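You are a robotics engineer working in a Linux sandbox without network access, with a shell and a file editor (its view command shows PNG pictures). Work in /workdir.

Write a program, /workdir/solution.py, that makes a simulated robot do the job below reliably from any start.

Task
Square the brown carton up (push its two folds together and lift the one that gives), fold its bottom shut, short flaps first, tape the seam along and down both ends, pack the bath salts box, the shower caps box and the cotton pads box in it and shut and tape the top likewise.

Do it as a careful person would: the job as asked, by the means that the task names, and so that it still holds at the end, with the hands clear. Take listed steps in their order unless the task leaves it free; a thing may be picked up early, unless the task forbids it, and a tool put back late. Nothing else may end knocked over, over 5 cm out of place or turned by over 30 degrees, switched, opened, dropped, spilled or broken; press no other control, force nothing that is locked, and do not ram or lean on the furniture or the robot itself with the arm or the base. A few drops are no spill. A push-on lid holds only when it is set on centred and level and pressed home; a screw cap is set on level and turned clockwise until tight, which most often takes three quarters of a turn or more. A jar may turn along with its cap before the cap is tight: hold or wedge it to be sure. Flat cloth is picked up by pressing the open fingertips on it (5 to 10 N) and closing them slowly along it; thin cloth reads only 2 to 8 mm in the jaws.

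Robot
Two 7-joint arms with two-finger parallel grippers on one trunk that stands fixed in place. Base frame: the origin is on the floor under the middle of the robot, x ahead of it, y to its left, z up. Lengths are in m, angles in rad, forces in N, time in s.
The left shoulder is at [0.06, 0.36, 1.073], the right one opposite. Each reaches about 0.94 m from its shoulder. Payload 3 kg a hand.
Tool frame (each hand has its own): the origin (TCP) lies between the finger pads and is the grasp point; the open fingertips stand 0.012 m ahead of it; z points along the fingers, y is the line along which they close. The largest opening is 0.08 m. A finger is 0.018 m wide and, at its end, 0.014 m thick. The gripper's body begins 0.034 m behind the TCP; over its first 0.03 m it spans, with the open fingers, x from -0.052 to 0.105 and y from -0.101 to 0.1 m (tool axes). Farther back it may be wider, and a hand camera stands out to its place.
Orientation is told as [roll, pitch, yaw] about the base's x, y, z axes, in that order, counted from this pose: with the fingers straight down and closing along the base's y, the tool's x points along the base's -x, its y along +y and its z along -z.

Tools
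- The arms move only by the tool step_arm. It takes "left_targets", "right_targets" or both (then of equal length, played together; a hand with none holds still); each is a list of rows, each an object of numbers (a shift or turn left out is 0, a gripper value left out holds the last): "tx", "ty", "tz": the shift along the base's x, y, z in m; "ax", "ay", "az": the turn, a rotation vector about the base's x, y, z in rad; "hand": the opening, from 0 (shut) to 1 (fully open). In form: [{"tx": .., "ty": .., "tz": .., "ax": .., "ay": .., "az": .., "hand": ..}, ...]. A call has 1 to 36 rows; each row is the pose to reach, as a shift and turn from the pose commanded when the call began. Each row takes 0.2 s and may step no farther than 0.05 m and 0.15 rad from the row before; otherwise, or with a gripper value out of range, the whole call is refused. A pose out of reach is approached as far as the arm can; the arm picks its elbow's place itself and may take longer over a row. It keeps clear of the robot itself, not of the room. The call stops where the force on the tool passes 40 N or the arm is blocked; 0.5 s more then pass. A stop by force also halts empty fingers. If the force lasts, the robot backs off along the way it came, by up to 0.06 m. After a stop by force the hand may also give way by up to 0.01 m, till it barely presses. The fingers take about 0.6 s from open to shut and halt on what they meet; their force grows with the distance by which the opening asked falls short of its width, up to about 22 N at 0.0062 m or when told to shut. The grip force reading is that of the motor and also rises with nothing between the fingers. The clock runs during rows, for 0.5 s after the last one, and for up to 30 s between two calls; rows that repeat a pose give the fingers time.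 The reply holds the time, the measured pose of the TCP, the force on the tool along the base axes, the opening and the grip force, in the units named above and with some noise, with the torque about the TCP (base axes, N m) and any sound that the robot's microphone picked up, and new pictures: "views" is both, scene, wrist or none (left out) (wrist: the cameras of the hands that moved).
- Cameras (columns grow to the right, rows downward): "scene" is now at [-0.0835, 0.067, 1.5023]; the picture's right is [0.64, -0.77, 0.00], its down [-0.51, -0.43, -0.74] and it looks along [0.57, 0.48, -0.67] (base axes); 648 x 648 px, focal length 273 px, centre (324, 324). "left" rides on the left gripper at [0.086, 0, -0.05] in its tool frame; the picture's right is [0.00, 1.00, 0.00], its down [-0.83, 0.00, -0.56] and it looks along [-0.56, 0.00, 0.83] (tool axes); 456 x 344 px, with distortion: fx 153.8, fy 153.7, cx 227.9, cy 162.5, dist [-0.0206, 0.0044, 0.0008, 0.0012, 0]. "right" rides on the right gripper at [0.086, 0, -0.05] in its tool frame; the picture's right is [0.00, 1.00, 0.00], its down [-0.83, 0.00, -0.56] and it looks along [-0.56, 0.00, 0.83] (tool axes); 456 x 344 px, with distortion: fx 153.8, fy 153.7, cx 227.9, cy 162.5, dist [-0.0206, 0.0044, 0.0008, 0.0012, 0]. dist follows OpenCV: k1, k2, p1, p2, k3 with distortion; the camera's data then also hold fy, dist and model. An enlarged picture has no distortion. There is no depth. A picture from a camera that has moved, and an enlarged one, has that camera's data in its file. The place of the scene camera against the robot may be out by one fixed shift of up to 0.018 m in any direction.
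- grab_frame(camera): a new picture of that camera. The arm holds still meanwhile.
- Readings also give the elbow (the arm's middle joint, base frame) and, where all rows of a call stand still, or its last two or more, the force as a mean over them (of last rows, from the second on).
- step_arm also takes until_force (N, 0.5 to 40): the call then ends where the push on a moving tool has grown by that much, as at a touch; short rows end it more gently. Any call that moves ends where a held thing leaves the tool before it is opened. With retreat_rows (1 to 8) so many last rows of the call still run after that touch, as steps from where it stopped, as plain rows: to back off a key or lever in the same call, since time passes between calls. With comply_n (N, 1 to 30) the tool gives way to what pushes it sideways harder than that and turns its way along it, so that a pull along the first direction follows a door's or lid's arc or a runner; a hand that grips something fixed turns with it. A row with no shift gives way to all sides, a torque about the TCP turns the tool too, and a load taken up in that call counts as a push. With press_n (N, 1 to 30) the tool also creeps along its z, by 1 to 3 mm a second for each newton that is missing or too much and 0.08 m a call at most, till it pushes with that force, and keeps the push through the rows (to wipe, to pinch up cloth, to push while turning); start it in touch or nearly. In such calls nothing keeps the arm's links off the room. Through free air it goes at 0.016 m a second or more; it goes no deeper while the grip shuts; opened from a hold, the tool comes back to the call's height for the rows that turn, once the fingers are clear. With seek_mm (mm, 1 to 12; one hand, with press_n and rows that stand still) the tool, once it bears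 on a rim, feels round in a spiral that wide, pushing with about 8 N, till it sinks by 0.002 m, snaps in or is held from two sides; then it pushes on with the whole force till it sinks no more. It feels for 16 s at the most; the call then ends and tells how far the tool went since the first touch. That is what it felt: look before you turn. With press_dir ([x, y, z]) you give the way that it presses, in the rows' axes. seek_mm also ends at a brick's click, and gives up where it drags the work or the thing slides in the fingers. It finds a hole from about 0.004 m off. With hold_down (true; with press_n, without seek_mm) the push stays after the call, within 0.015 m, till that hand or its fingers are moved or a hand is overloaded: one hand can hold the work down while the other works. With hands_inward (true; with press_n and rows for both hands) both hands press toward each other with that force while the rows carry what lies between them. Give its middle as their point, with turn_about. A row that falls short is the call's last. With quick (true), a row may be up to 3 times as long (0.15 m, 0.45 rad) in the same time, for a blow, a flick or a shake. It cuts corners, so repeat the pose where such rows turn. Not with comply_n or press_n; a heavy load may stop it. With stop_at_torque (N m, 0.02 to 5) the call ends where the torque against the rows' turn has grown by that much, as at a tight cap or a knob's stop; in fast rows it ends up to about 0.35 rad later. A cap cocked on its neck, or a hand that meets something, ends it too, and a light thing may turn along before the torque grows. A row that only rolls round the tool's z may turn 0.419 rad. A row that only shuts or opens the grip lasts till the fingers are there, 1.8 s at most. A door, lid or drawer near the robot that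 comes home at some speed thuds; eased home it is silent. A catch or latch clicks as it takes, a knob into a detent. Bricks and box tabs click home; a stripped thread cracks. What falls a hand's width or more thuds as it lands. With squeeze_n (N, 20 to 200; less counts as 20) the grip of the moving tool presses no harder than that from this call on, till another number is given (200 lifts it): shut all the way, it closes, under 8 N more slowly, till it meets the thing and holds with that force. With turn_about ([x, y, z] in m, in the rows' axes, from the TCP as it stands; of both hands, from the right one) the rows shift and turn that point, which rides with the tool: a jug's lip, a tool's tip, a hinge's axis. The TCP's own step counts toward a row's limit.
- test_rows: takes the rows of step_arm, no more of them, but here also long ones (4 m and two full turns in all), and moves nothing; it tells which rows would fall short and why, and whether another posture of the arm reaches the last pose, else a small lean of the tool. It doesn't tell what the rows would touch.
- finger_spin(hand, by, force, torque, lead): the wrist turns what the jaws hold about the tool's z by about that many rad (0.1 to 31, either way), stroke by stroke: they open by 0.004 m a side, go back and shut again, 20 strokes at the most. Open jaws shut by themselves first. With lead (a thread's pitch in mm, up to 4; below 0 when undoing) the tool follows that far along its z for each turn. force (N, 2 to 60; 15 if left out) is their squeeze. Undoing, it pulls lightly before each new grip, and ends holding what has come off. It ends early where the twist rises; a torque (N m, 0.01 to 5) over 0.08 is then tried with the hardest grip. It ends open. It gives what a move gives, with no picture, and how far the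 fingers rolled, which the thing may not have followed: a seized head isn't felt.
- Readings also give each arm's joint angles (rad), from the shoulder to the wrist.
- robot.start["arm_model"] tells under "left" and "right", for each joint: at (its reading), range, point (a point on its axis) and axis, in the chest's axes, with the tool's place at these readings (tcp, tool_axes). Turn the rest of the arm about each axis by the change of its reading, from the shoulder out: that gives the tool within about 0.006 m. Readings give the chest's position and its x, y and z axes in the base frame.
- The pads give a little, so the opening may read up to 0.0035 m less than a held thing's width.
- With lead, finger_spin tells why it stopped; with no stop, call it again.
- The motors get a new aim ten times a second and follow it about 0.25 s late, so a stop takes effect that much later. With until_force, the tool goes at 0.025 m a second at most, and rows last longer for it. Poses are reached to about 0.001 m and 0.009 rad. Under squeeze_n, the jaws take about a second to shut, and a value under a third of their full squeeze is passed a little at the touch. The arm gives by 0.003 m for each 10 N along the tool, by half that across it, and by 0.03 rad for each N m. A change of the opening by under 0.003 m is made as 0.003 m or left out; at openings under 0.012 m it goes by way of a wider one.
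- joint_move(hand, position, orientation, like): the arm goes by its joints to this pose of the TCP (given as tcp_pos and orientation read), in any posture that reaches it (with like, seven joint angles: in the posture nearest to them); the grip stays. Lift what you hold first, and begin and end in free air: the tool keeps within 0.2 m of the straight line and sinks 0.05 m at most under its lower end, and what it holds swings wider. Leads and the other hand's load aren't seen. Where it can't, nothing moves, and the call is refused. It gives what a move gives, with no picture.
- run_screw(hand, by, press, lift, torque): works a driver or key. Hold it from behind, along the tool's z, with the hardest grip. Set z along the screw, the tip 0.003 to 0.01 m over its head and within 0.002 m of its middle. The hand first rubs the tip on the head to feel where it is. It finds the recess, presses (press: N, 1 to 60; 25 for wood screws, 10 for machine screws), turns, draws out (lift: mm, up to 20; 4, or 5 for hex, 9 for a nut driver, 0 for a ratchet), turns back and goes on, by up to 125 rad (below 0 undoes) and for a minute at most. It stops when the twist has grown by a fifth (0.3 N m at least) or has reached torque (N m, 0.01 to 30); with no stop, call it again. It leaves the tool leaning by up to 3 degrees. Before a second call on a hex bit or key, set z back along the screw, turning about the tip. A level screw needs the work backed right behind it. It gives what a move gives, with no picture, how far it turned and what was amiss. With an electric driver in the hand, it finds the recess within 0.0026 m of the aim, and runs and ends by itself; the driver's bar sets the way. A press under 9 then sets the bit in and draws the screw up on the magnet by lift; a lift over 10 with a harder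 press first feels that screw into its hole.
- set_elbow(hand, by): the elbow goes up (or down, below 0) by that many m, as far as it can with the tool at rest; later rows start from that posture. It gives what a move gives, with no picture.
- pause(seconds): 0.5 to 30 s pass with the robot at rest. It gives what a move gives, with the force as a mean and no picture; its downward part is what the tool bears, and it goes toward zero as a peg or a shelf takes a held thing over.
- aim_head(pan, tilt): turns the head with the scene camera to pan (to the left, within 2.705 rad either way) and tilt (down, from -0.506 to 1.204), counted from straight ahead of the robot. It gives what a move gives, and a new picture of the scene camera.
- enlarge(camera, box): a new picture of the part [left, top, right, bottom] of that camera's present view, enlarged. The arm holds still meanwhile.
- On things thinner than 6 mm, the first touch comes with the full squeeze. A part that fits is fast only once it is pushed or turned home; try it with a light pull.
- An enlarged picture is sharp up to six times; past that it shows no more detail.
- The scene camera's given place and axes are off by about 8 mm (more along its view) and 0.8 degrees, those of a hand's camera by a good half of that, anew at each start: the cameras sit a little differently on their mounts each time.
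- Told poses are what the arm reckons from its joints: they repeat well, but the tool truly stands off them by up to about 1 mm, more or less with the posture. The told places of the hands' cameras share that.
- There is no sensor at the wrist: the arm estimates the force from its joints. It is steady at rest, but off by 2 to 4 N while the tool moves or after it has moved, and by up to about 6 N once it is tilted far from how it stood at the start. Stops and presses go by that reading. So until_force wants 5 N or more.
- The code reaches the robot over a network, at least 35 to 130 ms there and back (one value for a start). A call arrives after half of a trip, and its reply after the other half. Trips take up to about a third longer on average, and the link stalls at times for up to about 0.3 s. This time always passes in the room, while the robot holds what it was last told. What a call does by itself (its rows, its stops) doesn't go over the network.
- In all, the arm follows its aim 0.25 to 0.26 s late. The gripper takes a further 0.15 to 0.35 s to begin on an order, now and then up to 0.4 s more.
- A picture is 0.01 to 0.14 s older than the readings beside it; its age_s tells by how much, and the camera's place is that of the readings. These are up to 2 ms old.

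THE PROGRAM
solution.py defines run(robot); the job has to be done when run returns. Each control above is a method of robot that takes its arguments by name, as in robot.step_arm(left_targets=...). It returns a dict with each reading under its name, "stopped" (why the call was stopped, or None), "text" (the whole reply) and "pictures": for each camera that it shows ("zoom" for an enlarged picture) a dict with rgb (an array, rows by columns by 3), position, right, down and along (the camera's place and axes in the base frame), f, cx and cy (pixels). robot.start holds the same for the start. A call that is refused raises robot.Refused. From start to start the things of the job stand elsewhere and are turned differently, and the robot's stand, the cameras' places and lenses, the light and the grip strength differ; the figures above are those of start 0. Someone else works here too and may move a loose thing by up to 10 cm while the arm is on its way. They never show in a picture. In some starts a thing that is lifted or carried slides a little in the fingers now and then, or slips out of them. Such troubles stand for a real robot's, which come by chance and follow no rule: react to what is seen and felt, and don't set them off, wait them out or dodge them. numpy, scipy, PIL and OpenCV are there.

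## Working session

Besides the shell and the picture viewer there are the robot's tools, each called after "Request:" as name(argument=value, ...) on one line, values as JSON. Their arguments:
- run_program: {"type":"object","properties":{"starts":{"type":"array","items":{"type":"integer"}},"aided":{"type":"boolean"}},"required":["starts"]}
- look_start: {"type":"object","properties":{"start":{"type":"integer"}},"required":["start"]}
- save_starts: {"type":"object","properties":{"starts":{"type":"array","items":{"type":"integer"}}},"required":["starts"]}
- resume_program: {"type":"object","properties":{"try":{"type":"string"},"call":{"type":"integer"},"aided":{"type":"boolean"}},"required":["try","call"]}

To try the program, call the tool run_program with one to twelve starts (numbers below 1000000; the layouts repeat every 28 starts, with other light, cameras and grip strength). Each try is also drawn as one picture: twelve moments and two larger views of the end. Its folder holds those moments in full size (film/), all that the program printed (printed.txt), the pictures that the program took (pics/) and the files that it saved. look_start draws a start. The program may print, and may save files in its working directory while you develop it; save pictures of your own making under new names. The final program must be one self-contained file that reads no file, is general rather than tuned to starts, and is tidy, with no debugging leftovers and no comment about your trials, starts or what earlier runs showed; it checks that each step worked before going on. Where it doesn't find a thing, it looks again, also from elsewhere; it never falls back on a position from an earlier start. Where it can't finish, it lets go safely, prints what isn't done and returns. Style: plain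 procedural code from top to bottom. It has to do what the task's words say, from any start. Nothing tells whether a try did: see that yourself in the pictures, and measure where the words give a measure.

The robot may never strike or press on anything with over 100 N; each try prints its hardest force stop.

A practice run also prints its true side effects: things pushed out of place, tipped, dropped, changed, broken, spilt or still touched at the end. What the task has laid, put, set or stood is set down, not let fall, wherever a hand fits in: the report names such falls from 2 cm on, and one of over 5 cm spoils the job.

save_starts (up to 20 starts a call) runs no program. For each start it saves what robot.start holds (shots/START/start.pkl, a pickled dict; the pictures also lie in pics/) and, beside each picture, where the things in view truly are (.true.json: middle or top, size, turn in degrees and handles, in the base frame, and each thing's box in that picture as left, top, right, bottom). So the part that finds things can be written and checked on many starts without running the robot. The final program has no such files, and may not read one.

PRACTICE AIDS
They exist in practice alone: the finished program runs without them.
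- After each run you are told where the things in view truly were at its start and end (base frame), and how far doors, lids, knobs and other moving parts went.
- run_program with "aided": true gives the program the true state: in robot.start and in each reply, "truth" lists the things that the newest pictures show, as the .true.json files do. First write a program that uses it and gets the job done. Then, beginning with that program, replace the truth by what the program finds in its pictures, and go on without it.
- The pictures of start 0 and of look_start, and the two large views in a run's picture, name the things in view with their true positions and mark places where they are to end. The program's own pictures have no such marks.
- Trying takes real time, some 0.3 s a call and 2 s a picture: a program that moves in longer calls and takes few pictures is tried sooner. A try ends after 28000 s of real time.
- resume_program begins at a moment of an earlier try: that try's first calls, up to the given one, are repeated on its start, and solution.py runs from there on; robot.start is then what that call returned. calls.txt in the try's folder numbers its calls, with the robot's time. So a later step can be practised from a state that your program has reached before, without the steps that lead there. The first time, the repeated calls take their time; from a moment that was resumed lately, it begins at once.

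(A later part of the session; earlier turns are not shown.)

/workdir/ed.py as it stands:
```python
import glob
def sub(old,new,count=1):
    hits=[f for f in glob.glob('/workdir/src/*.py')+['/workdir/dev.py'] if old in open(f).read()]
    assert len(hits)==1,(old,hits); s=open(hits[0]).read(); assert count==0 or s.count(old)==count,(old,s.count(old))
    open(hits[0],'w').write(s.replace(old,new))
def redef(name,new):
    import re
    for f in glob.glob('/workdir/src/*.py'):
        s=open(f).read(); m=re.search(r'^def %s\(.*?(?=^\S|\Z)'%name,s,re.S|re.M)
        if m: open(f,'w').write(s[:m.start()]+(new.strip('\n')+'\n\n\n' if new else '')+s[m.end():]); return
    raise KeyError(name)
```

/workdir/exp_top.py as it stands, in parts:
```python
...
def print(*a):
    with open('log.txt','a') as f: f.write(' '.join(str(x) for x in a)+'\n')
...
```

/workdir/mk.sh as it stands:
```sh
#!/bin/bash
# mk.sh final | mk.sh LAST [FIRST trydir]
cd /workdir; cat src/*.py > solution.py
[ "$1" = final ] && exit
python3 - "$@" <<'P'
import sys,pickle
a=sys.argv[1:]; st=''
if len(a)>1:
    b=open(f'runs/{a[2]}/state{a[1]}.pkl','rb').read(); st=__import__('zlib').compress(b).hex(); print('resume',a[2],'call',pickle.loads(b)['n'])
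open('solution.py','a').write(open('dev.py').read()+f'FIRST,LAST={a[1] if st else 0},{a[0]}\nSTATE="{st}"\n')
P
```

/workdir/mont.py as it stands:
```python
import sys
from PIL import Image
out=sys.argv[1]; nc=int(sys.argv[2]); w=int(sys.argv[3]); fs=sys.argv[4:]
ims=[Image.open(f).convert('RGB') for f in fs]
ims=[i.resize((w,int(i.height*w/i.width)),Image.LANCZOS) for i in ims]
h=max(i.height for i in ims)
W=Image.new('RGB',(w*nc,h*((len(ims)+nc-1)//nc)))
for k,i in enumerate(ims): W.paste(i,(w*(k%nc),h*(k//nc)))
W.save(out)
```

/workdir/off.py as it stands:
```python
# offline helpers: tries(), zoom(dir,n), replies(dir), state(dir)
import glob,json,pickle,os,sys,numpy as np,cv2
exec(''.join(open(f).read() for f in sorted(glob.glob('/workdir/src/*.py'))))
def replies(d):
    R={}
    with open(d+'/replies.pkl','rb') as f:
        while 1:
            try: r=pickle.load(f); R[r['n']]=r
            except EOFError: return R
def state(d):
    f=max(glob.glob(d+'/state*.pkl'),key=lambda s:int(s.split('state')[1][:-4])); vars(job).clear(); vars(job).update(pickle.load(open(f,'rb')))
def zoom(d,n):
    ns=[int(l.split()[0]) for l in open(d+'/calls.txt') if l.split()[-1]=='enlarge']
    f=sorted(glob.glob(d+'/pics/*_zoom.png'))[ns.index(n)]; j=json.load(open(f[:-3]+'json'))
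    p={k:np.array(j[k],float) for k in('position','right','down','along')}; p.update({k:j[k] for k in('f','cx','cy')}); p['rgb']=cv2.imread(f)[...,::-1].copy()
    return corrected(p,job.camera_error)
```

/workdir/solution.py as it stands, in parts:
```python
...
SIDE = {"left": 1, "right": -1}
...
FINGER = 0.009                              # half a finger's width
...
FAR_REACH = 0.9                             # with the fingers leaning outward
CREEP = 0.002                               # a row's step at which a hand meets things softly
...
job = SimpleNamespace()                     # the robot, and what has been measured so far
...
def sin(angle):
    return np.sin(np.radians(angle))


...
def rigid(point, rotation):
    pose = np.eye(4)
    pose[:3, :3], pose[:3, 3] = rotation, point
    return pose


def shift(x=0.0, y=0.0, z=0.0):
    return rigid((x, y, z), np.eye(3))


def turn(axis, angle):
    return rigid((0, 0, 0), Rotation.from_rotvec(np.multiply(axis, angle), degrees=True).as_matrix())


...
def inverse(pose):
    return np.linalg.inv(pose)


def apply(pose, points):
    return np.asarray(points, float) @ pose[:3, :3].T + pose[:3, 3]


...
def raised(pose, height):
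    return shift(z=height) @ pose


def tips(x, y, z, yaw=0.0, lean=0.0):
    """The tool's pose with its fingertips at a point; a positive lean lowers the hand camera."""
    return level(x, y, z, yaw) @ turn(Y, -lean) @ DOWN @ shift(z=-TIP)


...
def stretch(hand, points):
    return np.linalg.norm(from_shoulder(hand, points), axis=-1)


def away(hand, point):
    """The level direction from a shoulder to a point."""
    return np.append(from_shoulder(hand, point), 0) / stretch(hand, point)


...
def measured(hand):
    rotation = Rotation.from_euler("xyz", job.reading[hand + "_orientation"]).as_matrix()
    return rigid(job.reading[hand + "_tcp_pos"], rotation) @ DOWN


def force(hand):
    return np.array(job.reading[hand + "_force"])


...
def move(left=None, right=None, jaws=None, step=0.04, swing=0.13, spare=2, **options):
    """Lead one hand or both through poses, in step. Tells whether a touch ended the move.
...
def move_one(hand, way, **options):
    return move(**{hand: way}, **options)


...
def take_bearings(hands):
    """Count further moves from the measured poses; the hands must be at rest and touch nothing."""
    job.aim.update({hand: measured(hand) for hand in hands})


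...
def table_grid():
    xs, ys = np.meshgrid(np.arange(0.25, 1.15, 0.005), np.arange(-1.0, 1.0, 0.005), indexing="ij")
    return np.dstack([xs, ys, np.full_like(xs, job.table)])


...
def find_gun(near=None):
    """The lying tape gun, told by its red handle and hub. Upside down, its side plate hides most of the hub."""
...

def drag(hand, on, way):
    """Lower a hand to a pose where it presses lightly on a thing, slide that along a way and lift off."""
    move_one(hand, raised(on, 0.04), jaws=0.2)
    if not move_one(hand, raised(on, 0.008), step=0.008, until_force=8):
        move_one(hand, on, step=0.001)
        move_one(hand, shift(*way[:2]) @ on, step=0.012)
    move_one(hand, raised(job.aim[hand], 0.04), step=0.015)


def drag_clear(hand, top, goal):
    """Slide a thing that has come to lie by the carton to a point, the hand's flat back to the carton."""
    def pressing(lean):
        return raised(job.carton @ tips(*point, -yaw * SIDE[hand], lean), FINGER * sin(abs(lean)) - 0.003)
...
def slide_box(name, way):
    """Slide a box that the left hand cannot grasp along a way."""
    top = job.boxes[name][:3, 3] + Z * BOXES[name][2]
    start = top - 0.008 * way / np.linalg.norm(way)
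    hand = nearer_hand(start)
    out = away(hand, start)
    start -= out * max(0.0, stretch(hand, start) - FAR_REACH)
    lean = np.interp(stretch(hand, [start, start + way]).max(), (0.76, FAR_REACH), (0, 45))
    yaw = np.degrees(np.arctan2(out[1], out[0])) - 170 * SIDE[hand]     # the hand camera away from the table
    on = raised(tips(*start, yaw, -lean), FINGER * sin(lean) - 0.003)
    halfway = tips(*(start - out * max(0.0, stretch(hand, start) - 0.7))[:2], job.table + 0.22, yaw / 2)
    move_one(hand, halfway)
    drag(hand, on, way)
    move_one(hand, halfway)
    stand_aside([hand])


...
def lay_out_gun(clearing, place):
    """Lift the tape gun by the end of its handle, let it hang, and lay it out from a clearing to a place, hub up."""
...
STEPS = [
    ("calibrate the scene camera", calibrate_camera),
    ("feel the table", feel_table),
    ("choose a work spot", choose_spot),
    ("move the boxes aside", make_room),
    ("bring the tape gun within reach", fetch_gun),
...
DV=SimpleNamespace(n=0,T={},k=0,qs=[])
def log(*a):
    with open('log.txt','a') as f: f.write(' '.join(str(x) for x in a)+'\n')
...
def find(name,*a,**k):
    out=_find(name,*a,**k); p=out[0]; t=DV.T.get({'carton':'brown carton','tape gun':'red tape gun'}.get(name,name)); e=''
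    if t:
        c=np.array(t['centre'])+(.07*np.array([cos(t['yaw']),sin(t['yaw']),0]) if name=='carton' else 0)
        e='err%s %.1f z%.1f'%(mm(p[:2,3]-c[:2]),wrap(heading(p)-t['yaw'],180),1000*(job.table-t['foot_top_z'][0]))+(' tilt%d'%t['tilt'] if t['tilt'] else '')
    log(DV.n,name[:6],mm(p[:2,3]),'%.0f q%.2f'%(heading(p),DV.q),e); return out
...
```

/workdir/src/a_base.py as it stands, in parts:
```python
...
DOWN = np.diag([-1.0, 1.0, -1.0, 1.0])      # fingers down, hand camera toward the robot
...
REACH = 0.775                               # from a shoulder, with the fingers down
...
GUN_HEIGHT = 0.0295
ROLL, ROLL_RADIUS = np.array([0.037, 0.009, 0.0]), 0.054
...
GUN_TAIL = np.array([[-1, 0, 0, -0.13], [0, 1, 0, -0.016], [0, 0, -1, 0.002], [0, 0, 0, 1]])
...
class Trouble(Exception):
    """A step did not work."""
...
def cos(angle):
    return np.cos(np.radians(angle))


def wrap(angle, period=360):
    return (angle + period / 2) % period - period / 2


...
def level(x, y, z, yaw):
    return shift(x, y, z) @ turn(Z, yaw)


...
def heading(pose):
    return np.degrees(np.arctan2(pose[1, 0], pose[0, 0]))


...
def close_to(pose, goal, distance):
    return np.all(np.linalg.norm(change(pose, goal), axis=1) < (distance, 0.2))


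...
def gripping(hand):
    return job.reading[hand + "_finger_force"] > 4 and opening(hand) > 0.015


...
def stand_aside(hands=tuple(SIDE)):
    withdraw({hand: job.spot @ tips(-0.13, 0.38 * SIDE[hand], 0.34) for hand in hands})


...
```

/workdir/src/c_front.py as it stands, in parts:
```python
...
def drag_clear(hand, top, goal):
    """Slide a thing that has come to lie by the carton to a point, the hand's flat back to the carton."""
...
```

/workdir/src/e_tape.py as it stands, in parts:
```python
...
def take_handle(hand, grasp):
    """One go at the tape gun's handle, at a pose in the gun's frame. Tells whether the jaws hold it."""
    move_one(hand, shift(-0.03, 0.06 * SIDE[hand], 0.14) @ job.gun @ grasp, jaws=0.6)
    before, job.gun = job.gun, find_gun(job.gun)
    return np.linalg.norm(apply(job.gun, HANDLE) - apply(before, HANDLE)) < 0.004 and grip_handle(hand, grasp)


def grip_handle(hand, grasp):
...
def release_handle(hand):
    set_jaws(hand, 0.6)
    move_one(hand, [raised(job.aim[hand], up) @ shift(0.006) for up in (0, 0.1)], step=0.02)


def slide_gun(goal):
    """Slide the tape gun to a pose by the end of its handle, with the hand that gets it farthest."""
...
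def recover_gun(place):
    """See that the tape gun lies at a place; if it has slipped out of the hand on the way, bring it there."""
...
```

```bash
cd /workdir && ./mk.sh 3 3 076_start58; cat >> solution.py <<'E'
def exp():
    DV.n=85; take_bearings(SIDE); hand='right'
    start=np.array([.850,-.178,job.table+.05]); out=away(hand,start)
    for lean,jaws,dy in itertools.product((8,15,25,35),(0,.2,.5),(0,10)):
        yaw=np.degrees(np.arctan2(out[1],out[0]))+170-dy
        on=raised(tips(*start,yaw,-lean),FINGER*sin(lean)-.003)
        n=0
        try:
            move(right=raised(on,.015),jaws=jaws,step=.01); take_bearings([hand])
            move(right=[raised(on,.006),on,on,on,on,on,on],step=.002,spare=0)
        except Trouble: n=1
        log('R',lean,jaws,dy,n,force('right'),'%.1f'%(1000*(measured('right')[2,3]-on[2,3])))
        with suppress(Trouble): move(right=raised(on,.015),step=.01)
STEPS[3]=('exp',exp)
E
```

```text
resume 076_start58 call 35
```

Request:
resume_program(try="076_start58", call=85)

```text
start 58: the program ran to its end; ended at 240 s after 72 calls; force stops 7, the hardest at 40 N; side effects: none; picture: runs/081_start58/film.png
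truly, at the start (base frame, m): brown carton middle [0.578, -0.24, 0.745], turned -95.0 degrees; bath salts box middle [0.841, -0.175, 0.768], turned -87.0 degrees; brown carton inside top [0.536, -0.236, 0.817], turned -95.0 degrees; shower caps box middle [0.742, -0.001, 0.759], turned 63.0 degrees; cotton pads box middle [0.752, -0.13, 0.77], turned 44.0 degrees; brown carton back bottom flap middle [0.482, -0.372, 0.754], turned to 0.0 degrees (shut 90.0, open 0.0); brown carton back wall middle [0.565, -0.379, 0.754], turned to 178.0 degrees (shut 90.0, open 0.0); brown carton back top flap middle [0.649, -0.387, 0.754], turned to 0.0 degrees (shut 90.0, open 0.0); brown carton front bottom flap middle [0.494, -0.233, 0.745], turned to 0.0 degrees (shut 90.0, open 0.0); brown carton left bottom flap middle [0.501, -0.198, 0.752], turned to 0.0 degrees (shut 90.0, open 0.0); brown carton left wall middle [0.581, -0.205, 0.752], turned to 2.0 degrees (shut 90.0, open 0.0); brown carton front top flap middle [0.661, -0.247, 0.745], turned to 0.0 degrees (shut 90.0, open 0.0); brown carton left top flap middle [0.66, -0.212, 0.752], turned to 0.0 degrees (shut 90.0, open 0.0)
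truly, at the end (base frame, m): brown carton middle [0.574, -0.241, 0.745], turned -94.0 degrees; bath salts box middle [0.85, -0.173, 0.768], turned -87.0 degrees; brown carton inside top [0.532, -0.239, 0.817], turned -94.0 degrees; shower caps box middle [0.614, 0.29, 0.759], turned 172.0 degrees; cotton pads box middle [0.726, 0.274, 0.77], turned -8.0 degrees; brown carton left top flap middle [0.656, -0.211, 0.752], turned to 0.0 degrees (shut 90.0, open 0.0); brown carton front top flap middle [0.658, -0.246, 0.745], turned to 0.0 degrees (shut 90.0, open 0.0); leaflet middle [1.024, -0.385, 0.876], turned -94.0 degrees; brown carton left wall middle [0.576, -0.206, 0.752], turned to 2.0 degrees (shut 90.0, open 0.0); brown carton back top flap middle [0.649, -0.386, 0.754], turned to 0.0 degrees (shut 90.0, open 0.0); brown carton back wall middle [0.565, -0.381, 0.754], turned to 178.0 degrees (shut 90.0, open 0.0); brown carton left bottom flap middle [0.496, -0.201, 0.752], turned to 0.0 degrees (shut 90.0, open 0.0); brown carton front bottom flap middle [0.49, -0.236, 0.745], turned to 0.0 degrees (shut 90.0, open 0.0); brown carton back bottom flap middle [0.482, -0.376, 0.754], turned to 0.0 degrees (shut 90.0, open 0.0)
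truly, parts that move: brown carton back bottom flap turns from 90 (shut) to 0 (open) degrees: 0 at the start, 0 to 0 on the way, 0 at the end; brown carton back wall turns from 90 (shut) to 0 (open) degrees: 178 at the start, 178 to 178 on the way, 178 at the end; brown carton back top flap turns from 90 (shut) to 0 (open) degrees: 0 at the start, 0 to 0 on the way, 0 at the end; brown carton front bottom flap turns from 90 (shut) to 0 (open) degrees: 0 at the start, 0 to 0 on the way, 0 at the end; brown carton left bottom flap turns from 90 (shut) to 0 (open) degrees: 0 at the start, 0 to 0 on the way, 0 at the end; brown carton left wall turns from 90 (shut) to 0 (open) degrees: 2 at the start, 2 to 2 on the way, 2 at the end; brown carton front top flap turns from 90 (shut) to 0 (open) degrees: 0 at the start, 0 to 0 on the way, 0 at the end; brown carton left top flap turns from 90 (shut) to 0 (open) degrees: 0 at the start, 0 to 0 on the way, 0 at the end
```

```bash
cd /workdir && grep -v "passed its" runs/081*/log.txt | cut -c1-120
```

```text
== 3 exp @35 t115
R 8 0 0 0 [-2.3  0.   5.1] 3.4
R 8 0 10 1 [0.4 0.  1.3] 3.8
R 8 0.2 0 1 [1.  0.9 1.8] 3.6
R 8 0.2 10 0 [-0.9  0.2  5.9] 3.6
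R 8 0.5 0 0 [-2.7  1.   6.1] 3.6
R 8 0.5 10 0 [-1.5  0.7  5.5] 3.6
R 15 0 0 1 [0.5 1.9 1.9] 3.7
R 15 0 10 1 [0.3 0.  1.7] 4.2
R 15 0.2 0 1 [-0.7  0.3  0. ] 3.7
R 15 0.2 10 1 [-1.8  1.3  3.6] 3.9
R 15 0.5 0 1 [0.  0.9 1. ] 4.0
R 15 0.5 10 0 [-1.5 -0.1  5.9] 3.6
R 25 0 0 0 [-3.2 -1.3  6.9] 3.5
R 25 0 10 0 [-2.4 -0.5  6. ] 3.5
R 25 0.2 0 0 [0.6 0.4 5.7] 3.5
R 25 0.2 10 0 [-2.2  0.5  5.8] 3.3
R 25 0.5 0 0 [-1.5  0.   7. ] 3.6
R 25 0.5 10 0 [-2.   1.1  8.5] 3.4
R 35 0 0 0 [-3.1 -1.   6.5] 3.4
R 35 0 10 0 [-2.9 -0.2  7.9] 3.8
R 35 0.2 0 0 [-3.8 -0.5  6.9] 3.5
R 35 0.2 10 0 [-0.5  1.5  5. ] 3.5
R 35 0.5 0 0 [-2.2  0.5  6.1] 3.5
R 35 0.5 10 0 [-1.9  0.3  7.9] 3.1
== END @157 t240 
```

```bash
cd /workdir && ./mk.sh 3 3 076_start58; cat >> solution.py <<'E'
def exp():
    DV.n=85; take_bearings(SIDE); hand='right'
    start=np.array([.846,-.176,job.table+.05]); out=away(hand,start); yaw=np.degrees(np.arctan2(out[1],out[0]))+170
    drag(hand,raised(tips(*start,yaw,-25),FINGER*sin(25)-.003),-.085*X); start=start-.085*X
    for lean,dy in itertools.product((0,3,8,15,20,25),(0,5,10,15,20)):
        on=raised(tips(*start,yaw-dy,-lean),FINGER*sin(lean)-.003)
        n=0
        try:
            move(right=raised(on,.015),jaws=.2,step=.01); take_bearings([hand])
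            move(right=[raised(on,.006),on,on,on,on,on,on],step=.002,spare=0)
        except Trouble: n=1
        log('R',lean,dy,n,force('right'),'%.1f'%(1000*(measured('right')[2,3]-on[2,3])))
        with suppress(Trouble): move(right=raised(on,.015),step=.01)
STEPS[3]=('exp',exp)
E
```

```text
resume 076_start58 call 35
```

Request:
resume_program(try="076_start58", call=85)

```text
start 58: the program ran to its end; ended at 269 s after 95 calls; force stops 11, the hardest at 40 N; side effects: none; picture: runs/082_start58/film.png
truly, at the start (base frame, m): brown carton middle [0.578, -0.24, 0.745], turned -95.0 degrees; bath salts box middle [0.841, -0.175, 0.768], turned -87.0 degrees; brown carton inside top [0.536, -0.236, 0.817], turned -95.0 degrees; shower caps box middle [0.742, -0.001, 0.759], turned 63.0 degrees; cotton pads box middle [0.752, -0.13, 0.77], turned 44.0 degrees; brown carton back bottom flap middle [0.482, -0.372, 0.754], turned to 0.0 degrees (shut 90.0, open 0.0); brown carton back wall middle [0.565, -0.379, 0.754], turned to 178.0 degrees (shut 90.0, open 0.0); brown carton back top flap middle [0.649, -0.387, 0.754], turned to 0.0 degrees (shut 90.0, open 0.0); brown carton front bottom flap middle [0.494, -0.233, 0.745], turned to 0.0 degrees (shut 90.0, open 0.0); brown carton left bottom flap middle [0.501, -0.198, 0.752], turned to 0.0 degrees (shut 90.0, open 0.0); brown carton left wall middle [0.581, -0.205, 0.752], turned to 2.0 degrees (shut 90.0, open 0.0); brown carton front top flap middle [0.661, -0.247, 0.745], turned to 0.0 degrees (shut 90.0, open 0.0); brown carton left top flap middle [0.66, -0.212, 0.752], turned to 0.0 degrees (shut 90.0, open 0.0)
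truly, at the end (base frame, m): brown carton middle [0.574, -0.241, 0.745], turned -94.0 degrees; bath salts box middle [0.772, -0.173, 0.768], turned -91.0 degrees; brown carton inside top [0.532, -0.239, 0.817], turned -94.0 degrees; shower caps box middle [0.614, 0.29, 0.759], turned 172.0 degrees; cotton pads box middle [0.726, 0.274, 0.77], turned -8.0 degrees; brown carton left top flap middle [0.656, -0.211, 0.752], turned to 0.0 degrees (shut 90.0, open 0.0); brown carton front top flap middle [0.658, -0.246, 0.745], turned to 0.0 degrees (shut 90.0, open 0.0); brown carton left wall middle [0.576, -0.206, 0.752], turned to 2.0 degrees (shut 90.0, open 0.0); brown carton back top flap middle [0.649, -0.386, 0.754], turned to 0.0 degrees (shut 90.0, open 0.0); brown carton left bottom flap middle [0.496, -0.201, 0.752], turned to 0.0 degrees (shut 90.0, open 0.0); brown carton right top flap middle [0.643, -0.421, 0.748], turned to -0.0 degrees (shut 90.0, open 0.0); brown carton front bottom flap middle [0.49, -0.236, 0.745], turned to 0.0 degrees (shut 90.0, open 0.0); brown carton back wall middle [0.565, -0.381, 0.754], turned to 178.0 degrees (shut 90.0, open 0.0); leaflet middle [1.024, -0.385, 0.876], turned -94.0 degrees; brown carton back bottom flap middle [0.482, -0.376, 0.754], turned to 0.0 degrees (shut 90.0, open 0.0)
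truly, parts that move: brown carton back bottom flap turns from 90 (shut) to 0 (open) degrees: 0 at the start, 0 to 0 on the way, 0 at the end; brown carton back wall turns from 90 (shut) to 0 (open) degrees: 178 at the start, 178 to 178 on the way, 178 at the end; brown carton back top flap turns from 90 (shut) to 0 (open) degrees: 0 at the start, 0 to 0 on the way, 0 at the end; brown carton front bottom flap turns from 90 (shut) to 0 (open) degrees: 0 at the start, 0 to 0 on the way, 0 at the end; brown carton left bottom flap turns from 90 (shut) to 0 (open) degrees: 0 at the start, 0 to 0 on the way, 0 at the end; brown carton left wall turns from 90 (shut) to 0 (open) degrees: 2 at the start, 2 to 2 on the way, 2 at the end; brown carton front top flap turns from 90 (shut) to 0 (open) degrees: 0 at the start, 0 to 0 on the way, 0 at the end; brown carton left top flap turns from 90 (shut) to 0 (open) degrees: 0 at the start, 0 to 0 on the way, 0 at the end
```

```bash
cd /workdir && grep -v "passed its" runs/082*/log.txt | cut -c1-120 | awk '/^R/{a[$2]=a[$2]" "$4"/"$NF;next}{print}END{for(k in a)print k,a[k]}'
```

```text
== 3 exp @35 t115
== END @180 t269 
0  0/3.4 0/3.3 0/3.5 0/3.3 0/3.6
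3  0/3.4 0/3.3 1/3.8 1/3.8 1/3.5
8  1/3.8 1/4.3 0/3.7 0/3.3 0/3.6
15  1/3.6 1/3.5 0/3.4 0/3.5 1/4.0
20  1/4.0 0/3.3 0/3.5 0/3.2 0/3.0
25  0/3.2 0/3.3 0/3.0 1/3.8 1/3.4
```

```bash
cd /workdir && python3 - <<'E'
from ed import *
redef("drag",'''def drag(hand, on, way):
    """Lower a hand to a pose where it presses lightly on a thing, slide that along a way and lift off."""
    for _ in range(3):
        move_one(hand, raised(on, 0.04), jaws=0.2)
        if move_one(hand, raised(on, 0.008), step=0.008, until_force=8):
            break
        if not move_one(hand, [on, on], step=CREEP, until_force=30):
            move_one(hand, shift(*way[:2]) @ on, step=0.005, until_force=30)
            break
        on = rigid(on[:3, 3], (turn(Z, 8 * SIDE[hand]) @ on)[:3, :3])       # a fingertip's edge has caught
    move_one(hand, raised(job.aim[hand], 0.04), step=0.012)
''')
sub("(0.76, FAR_REACH), (0, 45))","(0.76, FAR_REACH), (30, 45), left=0)")
E
sed -n '/== 9/,$p' runs/076_start67/log.txt | cut -c1-150; python3 - <<'E'
from off import *
R=replies('runs/076_start67'); last=None
for n in range(150,295):
    t=R[n]['truth'].get('red tape gun'); s=(np.round(t['centre'],2).tolist(),round(t['yaw']/3)*3,t['tilt'])
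    if s!=last: print(n,s)
    last=s
E
```

```text
== 9 tape the bottom @155 t279
156 tape g (587,-715) 13 q0.99 err(-1,1) -0.0 z-0.1
158 tape g (587,-715) 13 q0.96 err(-1,1) -0.1 z-0.1
168 HELD (-2,0,2,0,3,0) q 0.75
   [175] heard: rip
   [176] heard: rip
   [178] heard: rip
   [181] heard: rip, rip, rip, rip
   [184] heard: rip, rip
   [186] heard: rip
   [187] heard: rip, rip
   [188] heard: snap
   [194] heard: thud / stopped in row 16 (right hand): the held thing left the tool
196 CARTON (626,-90) 0 q0.98 [ -2. 127.  15.  93.  98.] err(1,0) -0.6 w90 b:93,92,90,90 t:0,0,0,0
203 tape g (803,-235) -165 q0.79 err(9,40) 13.0 z22.9 tilt19
211 tape g (669,-468) -163 q0.96 err(-1,0) 1.7 z-0.1
   [219] stopped in row 21 (right hand): the held thing left the tool
230 spot left tape g (697,-2) full 0.00 
232 spot right tape g (775,-430) full 0.17 
236 tape g (718,-486) -134 q0.85 err(0,-1) -1.2 z13.9 tilt175
   [239] touch
250 spot left tape g (697,-2) full 0.00 
252 spot right tape g (795,-428) full 0.16 
256 tape g (727,-490) -135 q0.84 err(3,-2) -0.0 z11.9 tilt176
   [259] touch
270 spot left tape g (697,-2) full 0.00 
272 spot right tape g (805,-434) full 0.17 
276 tape g (735,-495) -136 q0.86 err(2,-2) -0.4 z13.9 tilt174
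284 tape g (676,-477) -137 q0.84 err(0,-1) -0.4 z12.9 tilt176
   [292] stopped in row 22 (right hand): the held thing left the tool
FAIL @294 Trouble('the tape gun cannot be brought back') [('tape', 1286), ('recover_gun', 1148)] w90 b:93,92,90,90 t:0,0,0,0 [-2.841, 0.614, 2.611, 2.
150 ([0.59, -0.72, 0.78], 12, 0)
163 ([0.59, -0.71, 0.78], 12, 0)
165 ([0.59, -0.71, 0.8], 12, 1)
166 ([0.68, -0.37, 0.93], -27, 50)
167 ([0.69, -0.31, 0.99], 96, 90)
168 ([0.69, -0.31, 0.99], 108, 90)
169 ([0.82, -0.09, 1.02], 114, 90)
170 ([0.82, -0.09, 1.02], 105, 90)
171 ([0.82, -0.09, 1.02], 108, 90)
172 ([0.82, -0.09, 1.02], 105, 90)
173 ([0.8, -0.09, 1.02], 102, 90)
174 ([0.8, -0.09, 1.02], 108, 90)
175 ([0.79, -0.09, 1.02], 15, 90)
176 ([0.79, -0.09, 1.04], 12, 90)
177 ([0.78, -0.09, 1.08], 102, 90)
178 ([0.75, -0.09, 1.07], 159, 90)
179 ([0.75, -0.09, 1.07], 162, 90)
180 ([0.75, -0.09, 1.07], 165, 90)
181 ([0.61, -0.09, 1.08], 0, 90)
184 ([0.55, -0.09, 1.08], 0, 90)
185 ([0.36, -0.09, 0.96], 0, 90)
186 ([0.37, -0.09, 0.96], 0, 90)
187 ([0.37, -0.09, 0.94], 0, 90)
188 ([0.47, -0.09, 1.02], 0, 90)
189 ([0.44, -0.09, 1.12], 0, 90)
194 ([0.79, -0.28, 0.8], -177, 19)
204 ([0.8, -0.24, 0.78], -165, 0)
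208 ([0.67, -0.47, 0.78], -165, 8)
209 ([0.67, -0.47, 0.78], -165, 0)
219 ([0.71, -0.48, 0.78], -132, 177)
220 ([0.72, -0.48, 0.78], -132, 174)
221 ([0.72, -0.48, 0.78], -132, 175)
222 ([0.72, -0.49, 0.78], -132, 175)
223 ([0.72, -0.49, 0.78], -132, 174)
224 ([0.72, -0.48, 0.78], -132, 176)
225 ([0.72, -0.48, 0.78], -132, 175)
237 ([0.72, -0.49, 0.78], -135, 175)
238 ([0.72, -0.49, 0.78], -135, 176)
239 ([0.72, -0.49, 0.78], -135, 175)
240 ([0.72, -0.49, 0.78], -135, 176)
241 ([0.72, -0.49, 0.78], -135, 174)
242 ([0.72, -0.49, 0.78], -135, 175)
243 ([0.73, -0.49, 0.78], -135, 174)
244 ([0.72, -0.49, 0.78], -135, 176)
257 ([0.73, -0.49, 0.78], -135, 175)
258 ([0.73, -0.49, 0.78], -135, 176)
260 ([0.73, -0.49, 0.78], -135, 174)
261 ([0.73, -0.49, 0.78], -135, 176)
264 ([0.73, -0.49, 0.78], -135, 175)
265 ([0.73, -0.49, 0.78], -135, 174)
277 ([0.74, -0.49, 0.78], -135, 176)
278 ([0.74, -0.49, 0.78], -135, 175)
279 ([0.74, -0.49, 0.78], -135, 176)
280 ([0.74, -0.49, 0.78], -135, 180)
281 ([0.67, -0.48, 0.78], -138, 180)
282 ([0.68, -0.48, 0.78], -138, 176)
292 ([0.62, -0.46, 0.78], -105, 0)
```

```bash
cd /workdir && grep -E '^(19[0-9]|2[0-9][0-9]) ' runs/076_start67/trace.txt | awk '{print $1,substr($2,1,9),$6,$7,$8}' | paste - - | cut -c1-140
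```

```text
190 put_gun_d R(414,-86,1136) f(-2,-3,-7) o22.1/37	191 withdraw: R(414,-86,1136) f(-2,-3,-7) o22.1/37
194 put_gun_d R(549,-311,1168) f(-3,1,-1) o0.0/30	195 withdraw: R(442,-446,1099) f(-2,1,-1) o0.0/30
200 withdraw: R(430,-500,1162) f(-2,0,0) o0.0/29	204 drag_clea R(771,-257,1014) f(-1,0,-1) o0.0/29
205 drag:681 R(771,-258,854) f(-2,-2,-1) o16.1/0	206 drag:682 R(771,-257,822) f(0,-1,1) o16.1/0
207 drag:683 R(772,-257,820) f(-4,-1,11) o16.1/1	208 drag:684 R(638,-499,820) f(-1,3,13) o16.1/1
209 drag:685 R(636,-499,854) f(-4,-2,-1) o16.1/0	210 withdraw: R(442,-446,1099) f(-1,1,-1) o16.1/0
212 lay_out_g R(669,-467,1059) f(-3,0,-1) o48.1/0	213 grip_hand R(797,-413,829) f(0,1,0) o48.1/0
214 grip_hand R(797,-413,779) f(-1,0,2) o48.1/0	215 grip_hand R(797,-413,779) f(-1,0,2) o32.0/0
216 grip_hand R(787,-416,779) f(-1,1,-2) o32.0/0	217 grip_hand R(787,-416,779) f(-1,1,-2) o22.1/11
218 grip_hand R(787,-416,779) f(0,1,-2) o22.1/38	219 lay_out_g R(674,-466,1048) f(-1,-1,-1) o17.7/0
220 lay_out_g R(627,-491,1056) f(0,-2,2) o0.0/0	221 lay_out_g R(622,-493,1056) f(0,1,0) o0.0/0
222 withdraw: R(442,-446,1099) f(-1,-1,-1) o0.0/0	226 withdraw: R(430,-500,1162) f(-1,-1,-1) o0.0/0
237 lay_out_g R(718,-486,1059) f(-3,-1,1) o48.1/0	238 grip_hand R(826,-398,816) f(0,-2,-2) o48.1/0
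239 grip_hand R(826,-399,769) f(-1,1,-1) o48.1/0	240 grip_hand R(825,-399,870) f(-2,1,-1) o48.1/0
241 lay_out_g R(622,-493,1056) f(0,-1,0) o48.1/0	242 withdraw: R(442,-447,1100) f(-1,0,0) o48.1/0
246 withdraw: R(430,-500,1162) f(-4,0,0) o48.1/0	257 lay_out_g R(727,-489,1059) f(-2,0,1) o48.1/0
258 grip_hand R(836,-403,816) f(-1,0,-1) o48.1/0	259 grip_hand R(836,-403,784) f(-2,-1,0) o48.1/0
260 grip_hand R(836,-403,885) f(-2,-1,-2) o48.1/0	261 lay_out_g R(622,-493,1057) f(2,-2,-1) o48.1/0
262 withdraw: R(442,-446,1100) f(2,0,-2) o48.1/0	266 withdraw: R(430,-500,1162) f(0,1,-1) o48.1/0
277 drag_clea R(702,-518,1016) f(-4,0,0) o48.1/0	278 drag:681 R(702,-518,856) f(-2,1,0) o17.9/0
279 drag:682 R(702,-518,824) f(-2,-1,0) o15.1/0	280 drag:683 R(702,-519,820) f(-3,-3,8) o15.3/1
281 drag:684 R(637,-501,820) f(2,-3,7) o14.8/0	282 drag:685 R(636,-500,855) f(0,-2,-2) o15.1/0
283 withdraw: R(442,-446,1098) f(-1,-1,-2) o15.1/0	285 lay_out_g R(676,-476,1059) f(-1,0,1) o48.1/0
286 grip_hand R(788,-395,815) f(-2,-1,0) o48.1/0	287 grip_hand R(788,-395,765) f(-2,0,1) o48.1/0
288 grip_hand R(788,-395,765) f(-2,0,1) o33.0/0	289 grip_hand R(781,-402,766) f(1,2,-2) o33.0/0
290 grip_hand R(781,-402,766) f(0,2,-2) o22.1/8	291 grip_hand R(781,-402,766) f(1,2,-2) o22.1/38
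292 lay_out_g R(677,-477,1059) f(-2,-1,0) o8.1/0	293 lay_out_g R(622,-493,1057) f(0,-1,-1) o0.0/29
294 withdraw: R(442,-446,1099) f(0,0,-1) o0.0/30	
```

```bash
cd /workdir && ls runs/076_start67/pics | tail -30 | tr '\n' ' '; python3 mont.py /tmp/m.png 3 600 $(ls runs/076_start67/pics/*_scene.png | tail -1) runs/076_start67/fit_256.jpg $(ls runs/076_start67/pics/*_zoom.png | tail -1)
```

```text
291_zoom.json 291_zoom.png 298_zoom.json 298_zoom.png 299_scene.json 299_scene.png 300_zoom.json 300_zoom.png 303_scene.json 303_scene.png 304_zoom.json 304_zoom.png 305_left.json 305_left.png 306_zoom.json 306_zoom.png 307_right.json 307_right.png 308_zoom.json 308_zoom.png 309_zoom.json 309_zoom.png 310_scene.json 310_scene.png 311_zoom.json 311_zoom.png 319_zoom.json 319_zoom.png 331_zoom.json 331_zoom.png 
```

View /tmp/m.png

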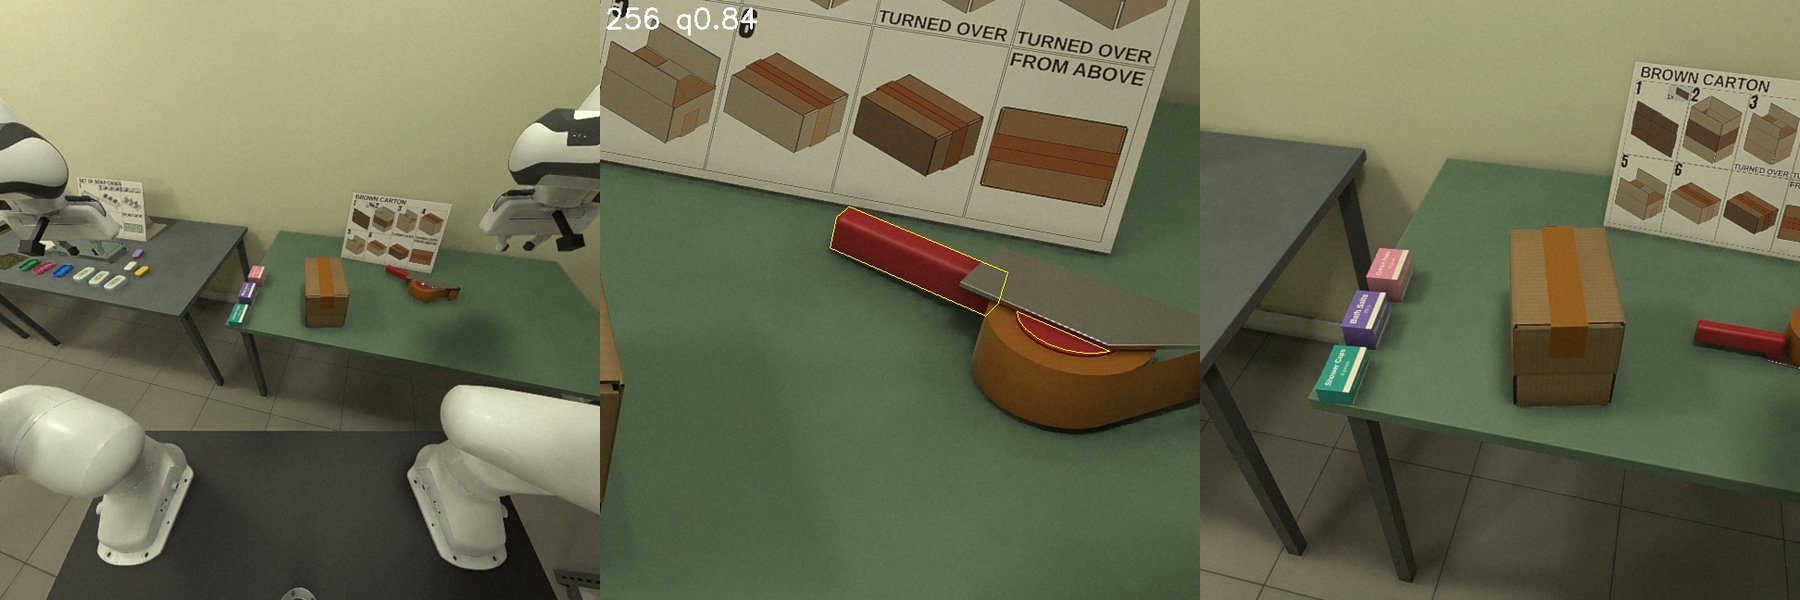

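```bash
cd /workdir && ./mk.sh 9 9 076_start69; cat >> solution.py <<'E'
def exp():
    free = table_grid()[job.inside > 0.05]
    clearing = free[np.hypot(stretch("right", free) - 0.59, apply(inverse(job.spot), free)[:, 1] + 0.4).argmin()]
    place=job.gun
    for _ in range(5):
        job.gun=find_gun(job.gun); lay_out_gun(clearing,place)
    find_gun(job.gun)
STEPS[9]=('exp',exp)
E
```

```text
resume 076_start69 call 137
```

Request:
resume_program(try="076_start69", call=137, aided=true)

```text
start 69: the program ran to its end; ended at 457 s after 81 calls; force stops 0; side effects: none; picture: runs/083_start69/film.png
truly, at the start (base frame, m): brown carton middle [0.657, -0.141, 0.742], turned -77.0 degrees; bath salts box middle [0.578, 0.057, 0.765], turned -108.0 degrees; brown carton inside top [0.616, -0.151, 0.814], turned -77.0 degrees; shower caps box middle [0.668, 0.213, 0.756], turned -118.0 degrees; cotton pads box middle [0.684, 0.069, 0.767], turned 17.0 degrees; brown carton back bottom flap middle [0.608, -0.297, 0.751], turned to 0.0 degrees (shut 90.0, open 0.0); brown carton back wall middle [0.69, -0.277, 0.751], turned to 178.0 degrees (shut 90.0, open 0.0); brown carton front bottom flap middle [0.576, -0.161, 0.742], turned to 0.0 degrees (shut 90.0, open 0.0); brown carton back top flap middle [0.771, -0.258, 0.751], turned to 0.0 degrees (shut 90.0, open 0.0); brown carton left bottom flap middle [0.571, -0.126, 0.749], turned to 0.0 degrees (shut 90.0, open 0.0); brown carton left wall middle [0.649, -0.107, 0.749], turned to 2.0 degrees (shut 90.0, open 0.0); red tape gun middle [0.762, -0.513, 0.769], turned 34.0 degrees; brown carton front top flap middle [0.739, -0.122, 0.742], turned to 0.0 degrees (shut 90.0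, open 0.0); brown carton left top flap middle [0.727, -0.088, 0.749], turned to 0.0 degrees (shut 90.0, open 0.0)
truly, at the end (base frame, m): brown carton middle [0.629, -0.073, 0.859], turned 0.0 degrees; bath salts box middle [0.505, 0.4, 0.765], turned 0.0 degrees; brown carton inside top [0.629, -0.001, 0.902], turned 0.0 degrees; shower caps box middle [0.556, 0.3, 0.756], turned 0.0 degrees; cotton pads box middle [0.619, 0.4, 0.767], turned 0.0 degrees; brown carton front bottom flap middle [0.629, -0.046, 0.931], turned to 49.8 degrees (shut 90.0, open 0.0); brown carton back bottom flap middle [0.636, 0.044, 0.931], turned to 48.8 degrees (shut 90.0, open 0.0); brown carton back wall middle [0.636, 0.071, 0.859], turned to 92.8 degrees (shut 90.0, open 0.0); brown carton left bottom flap middle [0.561, -0.002, 0.902], turned to 92.3 degrees (shut 90.0, open 0.0); brown carton left wall middle [0.526, -0.001, 0.859], turned to 87.2 degrees (shut 90.0, open 0.0); red tape gun middle [0.77, -0.508, 0.769], turned 34.0 degrees
truly, parts that move: brown carton back bottom flap turns from 90 (shut) to 0 (open) degrees: 0 at the start, 0 to 85.5 on the way, 48.8 at the end; brown carton back wall turns from 90 (shut) to 0 (open) degrees: 178 at the start, 47 to 178 on the way, 92.8 at the end; brown carton front bottom flap turns from 90 (shut) to 0 (open) degrees: 0 at the start, 0 to 87 on the way, 49.8 at the end; brown carton back top flap turns from 90 (shut) to 0 (open) degrees: 0 at the start, 0 to 1 on the way, 0.9 at the end; brown carton left bottom flap turns from 90 (shut) to 0 (open) degrees: 0 at the start, 0 to 152.9 on the way, 92.3 at the end; brown carton left wall turns from 90 (shut) to 0 (open) degrees: 2 at the start, 2 to 133 on the way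, 87.2 at the end; brown carton front top flap turns from 90 (shut) to 0 (open) degrees: 0 at the start, 0 to 1.5 on the way, 1.3 at the end; brown carton left top flap turns from 90 (shut) to 0 (open) degrees: 0 at the start, 0 to 0 on the way, 0 at the end
```

```bash
cd /workdir && cat runs/083*/log.txt | cut -c1-160
```

```text
== 9 exp @137 t247
138 tape g (762,-511) 34 q0.98 err(0,2) -0.3 z0.5
154 tape g (768,-506) 33 q0.98 err(-1,2) -0.6 z0.5
170 tape g (769,-507) 33 q0.98 err(-1,1) 0.0 z0.5
186 tape g (768,-507) 33 q0.98 err(-1,1) -0.5 z0.5
202 tape g (775,-508) 32 q0.98 err(0,2) 0.2 z0.5
218 tape g (769,-507) 34 q0.98 err(-1,1) -0.5 z0.5
== END @218 t457 w93 b:92,-,49,48 t:-,-,1,-
```

```bash
cd /workdir && cat rec.sh | cut -c1-220; python3 - <<'E'
from ed import *
redef("lay_out_gun",'''def swing_gun():
    """Turn the tape gun round where it lies with its handle pointing away from the robot."""
    grasp = GUN_TAIL @ turn(Z, 180)
    yaw = (80 if heading(job.gun) > 0 else -30) - heading(job.gun)       # as far as the wrist turns
    if take_handle("right", grasp):
        move(right=[job.gun @ turn(Z, angle) @ grasp for angle in np.linspace(0, yaw, 16)], step=0.012, swing=0.06)
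        job.gun = job.gun @ turn(Z, yaw)
        release_handle("right")
    stand_aside(["right"])


def lay_out_gun(clearing, place):
    """Lift the overturned tape gun by the end of its handle, let it hang, and lay it out from a clearing to a place."""
    def hanging(angle, length=0.284):
        end = level(*clearing, heading(job.spot)) @ shift(0.07 - length * cos(angle), 0, length * sin(angle))
        return end @ turn(Y, -angle / 2) @ DOWN

    grasp = GUN_TAIL @ turn(Y, 180)
    yaw = wrap(heading(job.gun @ grasp @ DOWN) - 45) + 45                # the way round that the wrist can turn
    lifted, halfway = (tips(*job.gun[:2, 3], job.table + 0.3, angle) for angle in (yaw, yaw / 2))
    move(right=[halfway, lifted], jaws=0.6)
    with suppress(Slipped):
        if grip_handle("right", grasp):
            move(right=lifted, step=0.015, squeeze_n=20)
    with suppress(Slipped):
        move(right=[halfway, hanging(75, 0.32)], step=0.02, swing=0.1)
        if gripping("right"):
            move(right=[*map(hanging, range(75, 15, -9)), raised(place @ GUN_TAIL, 0.015)], step=0.012, swing=0.06)
            move(right=place @ GUN_TAIL, step=0.004, until_force=10)
            job.gun = place
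            release_handle("right")
    stand_aside(["right"])
''')
redef("recover_gun",'''def recover_gun(place):
    """See that the tape gun lies at a place; if it has slipped out of the hand on the way, bring it there."""
    free = table_grid()[job.inside > 0.05]
    clearing = free[np.hypot(stretch("right", free) - 0.59, apply(inverse(job.spot), free)[:, 1] + 0.4).argmin()]
    for _ in range(12):
        job.gun = find_gun(job.gun)
        if close_to(job.gun, place, 0.018):
            return
        roll, tail = apply(job.gun, [ROLL, GUN_TAIL[:3, 3]])
        overturned, backward = job.gun[2, 2] < 0, abs(heading(job.gun)) > 100
        cramped = np.linalg.norm([roll, tail] - job.carton[:3, 3], axis=1).min() < 0.24
        if (cramped or overturned or backward) and np.linalg.norm((roll - clearing)[:2]) > 0.05:
            drag_clear("right", roll + (GUN_HEIGHT - 0.004) * Z, clearing)
            job.gun = shift(*(clearing - roll)[:2]) @ job.gun
        elif overturned:
            lay_out_gun(clearing, place)
        elif backward:
            swing_gun()
        else:
            slide_gun(place)
    raise Trouble("the tape gun cannot be brought back")
''')
E
```

```text
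#!/bin/bash
# rec.sh try step end : dev build that starts with the gun recovery
./mk.sh $2 $2 $1
cat >> solution.py <<P
def _rec():
    stand_aside(); job.gun_home=job.gun; job.carton=find_carton(job.carton,"$3",short=90,long=90)[0]; recover_gun(job.gun); centre_carton("$3",60); tape("$3")
STEPS[$2]=("recover",_rec)
P
```

```bash
cd /workdir && python3 - <<'E'
from ed import *
sub('''        overturned, backward = job.gun[2, 2] < 0, abs(heading(job.gun)) > 100
        cramped = np.linalg.norm([roll, tail] - job.carton[:3, 3], axis=1).min() < 0.24
        if (cramped or overturned or backward) and np.linalg.norm((roll - clearing)[:2]) > 0.05:
''','''        overturned, backward = job.gun[2, 2] < 0, abs(heading(job.gun)) > 100
        cramped = np.linalg.norm([roll, tail] - job.carton[:3, 3], axis=1).min() < 0.24
        far = stretch("right", roll) < REACH < stretch("right", tail)
        if (backward or cramped or far) and np.linalg.norm((roll - clearing)[:2]) > 0.05:
''')
E
./rec.sh 076_start67 9 bottom
```

```text
resume 076_start67 call 155
```

Request:
resume_program(try="076_start67", call=194, aided=true)

```text
start 67: the program ran to its end; ended at 388 s after 25 calls; force stops 0; side effects: none; picture: runs/084_start67/film.png
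truly, at the start (base frame, m): bath salts box middle [0.608, -0.138, 0.772], turned 16.0 degrees; brown carton inside top [0.656, -0.31, 0.821], turned -135.0 degrees; shower caps box middle [0.623, -0.012, 0.763], turned 57.0 degrees; cotton pads box middle [0.763, -0.087, 0.774], turned -67.0 degrees; brown carton right bottom flap middle [0.506, -0.407, 0.751], turned to -0.0 degrees (shut 90.0, open 0.0); brown carton back bottom flap middle [0.528, -0.38, 0.758], turned to 0.0 degrees (shut 90.0, open 0.0); brown carton back wall middle [0.587, -0.439, 0.758], turned to 178.0 degrees (shut 90.0, open 0.0); brown carton back top flap middle [0.647, -0.498, 0.758], turned to 0.0 degrees (shut 90.0, open 0.0); brown carton front bottom flap middle [0.626, -0.28, 0.749], turned to 0.0 degrees (shut 90.0, open 0.0); red tape gun middle [0.588, -0.716, 0.776], turned 13.0 degrees; brown carton left bottom flap middle [0.654, -0.258, 0.755], turned to 0.0 degrees (shut 90.0, open 0.0); brown carton left wall middle [0.71, -0.315, 0.755], turned to 2.0 degrees (shut 90.0, open 0.0); brown carton left top flap middle [0.767, -0.371, 0.755], turned to 0.0 degrees (shut 90.0, open 0.0)
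truly, at the end (base frame, m): brown carton middle [0.624, -0.015, 0.866], turned 180.0 degrees; bath salts box middle [0.68, 0.22, 0.772], turned -8.0 degrees; brown carton inside top [0.623, -0.087, 0.908], turned 180.0 degrees; shower caps box middle [0.57, 0.24, 0.763], turned -8.0 degrees; cotton pads box middle [0.791, 0.195, 0.774], turned -8.0 degrees
truly, parts that move: brown carton right bottom flap turns from 90 (shut) to 0 (open) degrees: -0 at the start, -0 to 152.5 on the way, 92.5 at the end; brown carton back bottom flap turns from 90 (shut) to 0 (open) degrees: 0 at the start, 0 to 90.5 on the way, 90.5 at the end; brown carton back wall turns from 90 (shut) to 0 (open) degrees: 178 at the start, 46.7 to 178 on the way, 89.8 at the end; brown carton back top flap turns from 90 (shut) to 0 (open) degrees: 0 at the start, 0 to 1.3 on the way, 1 at the end; brown carton front bottom flap turns from 90 (shut) to 0 (open) degrees: 0 at the start, -0.3 to 90.5 on the way, 90.5 at the end; brown carton left bottom flap turns from 90 (shut) to 0 (open) degrees: 0 at the start, 0 to 155.1 on the way, 93.6 at the end; brown carton left wall turns from 90 (shut) to 0 (open) degrees: 2 at the start, 2 to 133.3 on the way, 90.2 at the end; brown carton left top flap turns from 90 (shut) to 0 (open) degrees: 0 at the start, 0 to 0 on the way, -0 at the end
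```

Request:
resume_program(try="076_start67", call=221, aided=true)

```text
start 67: the program ran to its end; ended at 608 s after 83 calls; force stops 0; side effects: none; picture: runs/085_start67/film.png
truly, at the start (base frame, m): bath salts box middle [0.608, -0.138, 0.772], turned 16.0 degrees; brown carton inside top [0.656, -0.31, 0.821], turned -135.0 degrees; shower caps box middle [0.623, -0.012, 0.763], turned 57.0 degrees; cotton pads box middle [0.763, -0.087, 0.774], turned -67.0 degrees; brown carton right bottom flap middle [0.506, -0.407, 0.751], turned to -0.0 degrees (shut 90.0, open 0.0); brown carton back bottom flap middle [0.528, -0.38, 0.758], turned to 0.0 degrees (shut 90.0, open 0.0); brown carton back wall middle [0.587, -0.439, 0.758], turned to 178.0 degrees (shut 90.0, open 0.0); brown carton back top flap middle [0.647, -0.498, 0.758], turned to 0.0 degrees (shut 90.0, open 0.0); brown carton front bottom flap middle [0.626, -0.28, 0.749], turned to 0.0 degrees (shut 90.0, open 0.0); red tape gun middle [0.588, -0.716, 0.776], turned 13.0 degrees; brown carton left bottom flap middle [0.654, -0.258, 0.755], turned to 0.0 degrees (shut 90.0, open 0.0); brown carton left wall middle [0.71, -0.315, 0.755], turned to 2.0 degrees (shut 90.0, open 0.0); brown carton left top flap middle [0.767, -0.371, 0.755], turned to 0.0 degrees (shut 90.0, open 0.0)
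truly, at the end (base frame, m): brown carton middle [0.624, -0.016, 0.866], turned -180.0 degrees; bath salts box middle [0.68, 0.22, 0.772], turned -8.0 degrees; brown carton inside top [0.624, -0.088, 0.908], turned -180.0 degrees; shower caps box middle [0.57, 0.24, 0.763], turned -8.0 degrees; cotton pads box middle [0.791, 0.195, 0.774], turned -8.0 degrees; brown carton front bottom flap middle [0.624, -0.052, 0.914], turned to 90.5 degrees (shut 90.0, open 0.0); brown carton back wall middle [0.625, -0.16, 0.866], turned to 89.8 degrees (shut 90.0, open 0.0); brown carton back bottom flap middle [0.625, -0.124, 0.914], turned to 90.4 degrees (shut 90.0, open 0.0); brown carton right bottom flap middle [0.554, -0.088, 0.909], turned to 92.5 degrees (shut 90.0, open 0.0); brown carton right wall middle [0.518, -0.089, 0.866], turned to 90.2 degrees (shut 90.0, open 0.0); red tape gun middle [0.592, -0.712, 0.776], turned 13.0 degrees
truly, parts that move: brown carton right bottom flap turns from 90 (shut) to 0 (open) degrees: -0 at the start, -0 to 92.5 on the way, 92.5 at the end; brown carton back bottom flap turns from 90 (shut) to 0 (open) degrees: 0 at the start, 0 to 90.5 on the way, 90.4 at the end; brown carton back wall turns from 90 (shut) to 0 (open) degrees: 178 at the start, 89.8 to 178 on the way, 89.8 at the end; brown carton back top flap turns from 90 (shut) to 0 (open) degrees: 0 at the start, 0 to 2.3 on the way, 2.3 at the end; brown carton front bottom flap turns from 90 (shut) to 0 (open) degrees: 0 at the start, 0 to 90.5 on the way, 90.5 at the end; brown carton left bottom flap turns from 90 (shut) to 0 (open) degrees: 0 at the start, 0 to 0 on the way, 0 at the end; brown carton left wall turns from 90 (shut) to 0 (open) degrees: 2 at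 the start, 2 to 90.2 on the way, 90.2 at the end; brown carton left top flap turns from 90 (shut) to 0 (open) degrees: 0 at the start, 0 to 0 on the way, 0 at the end
```

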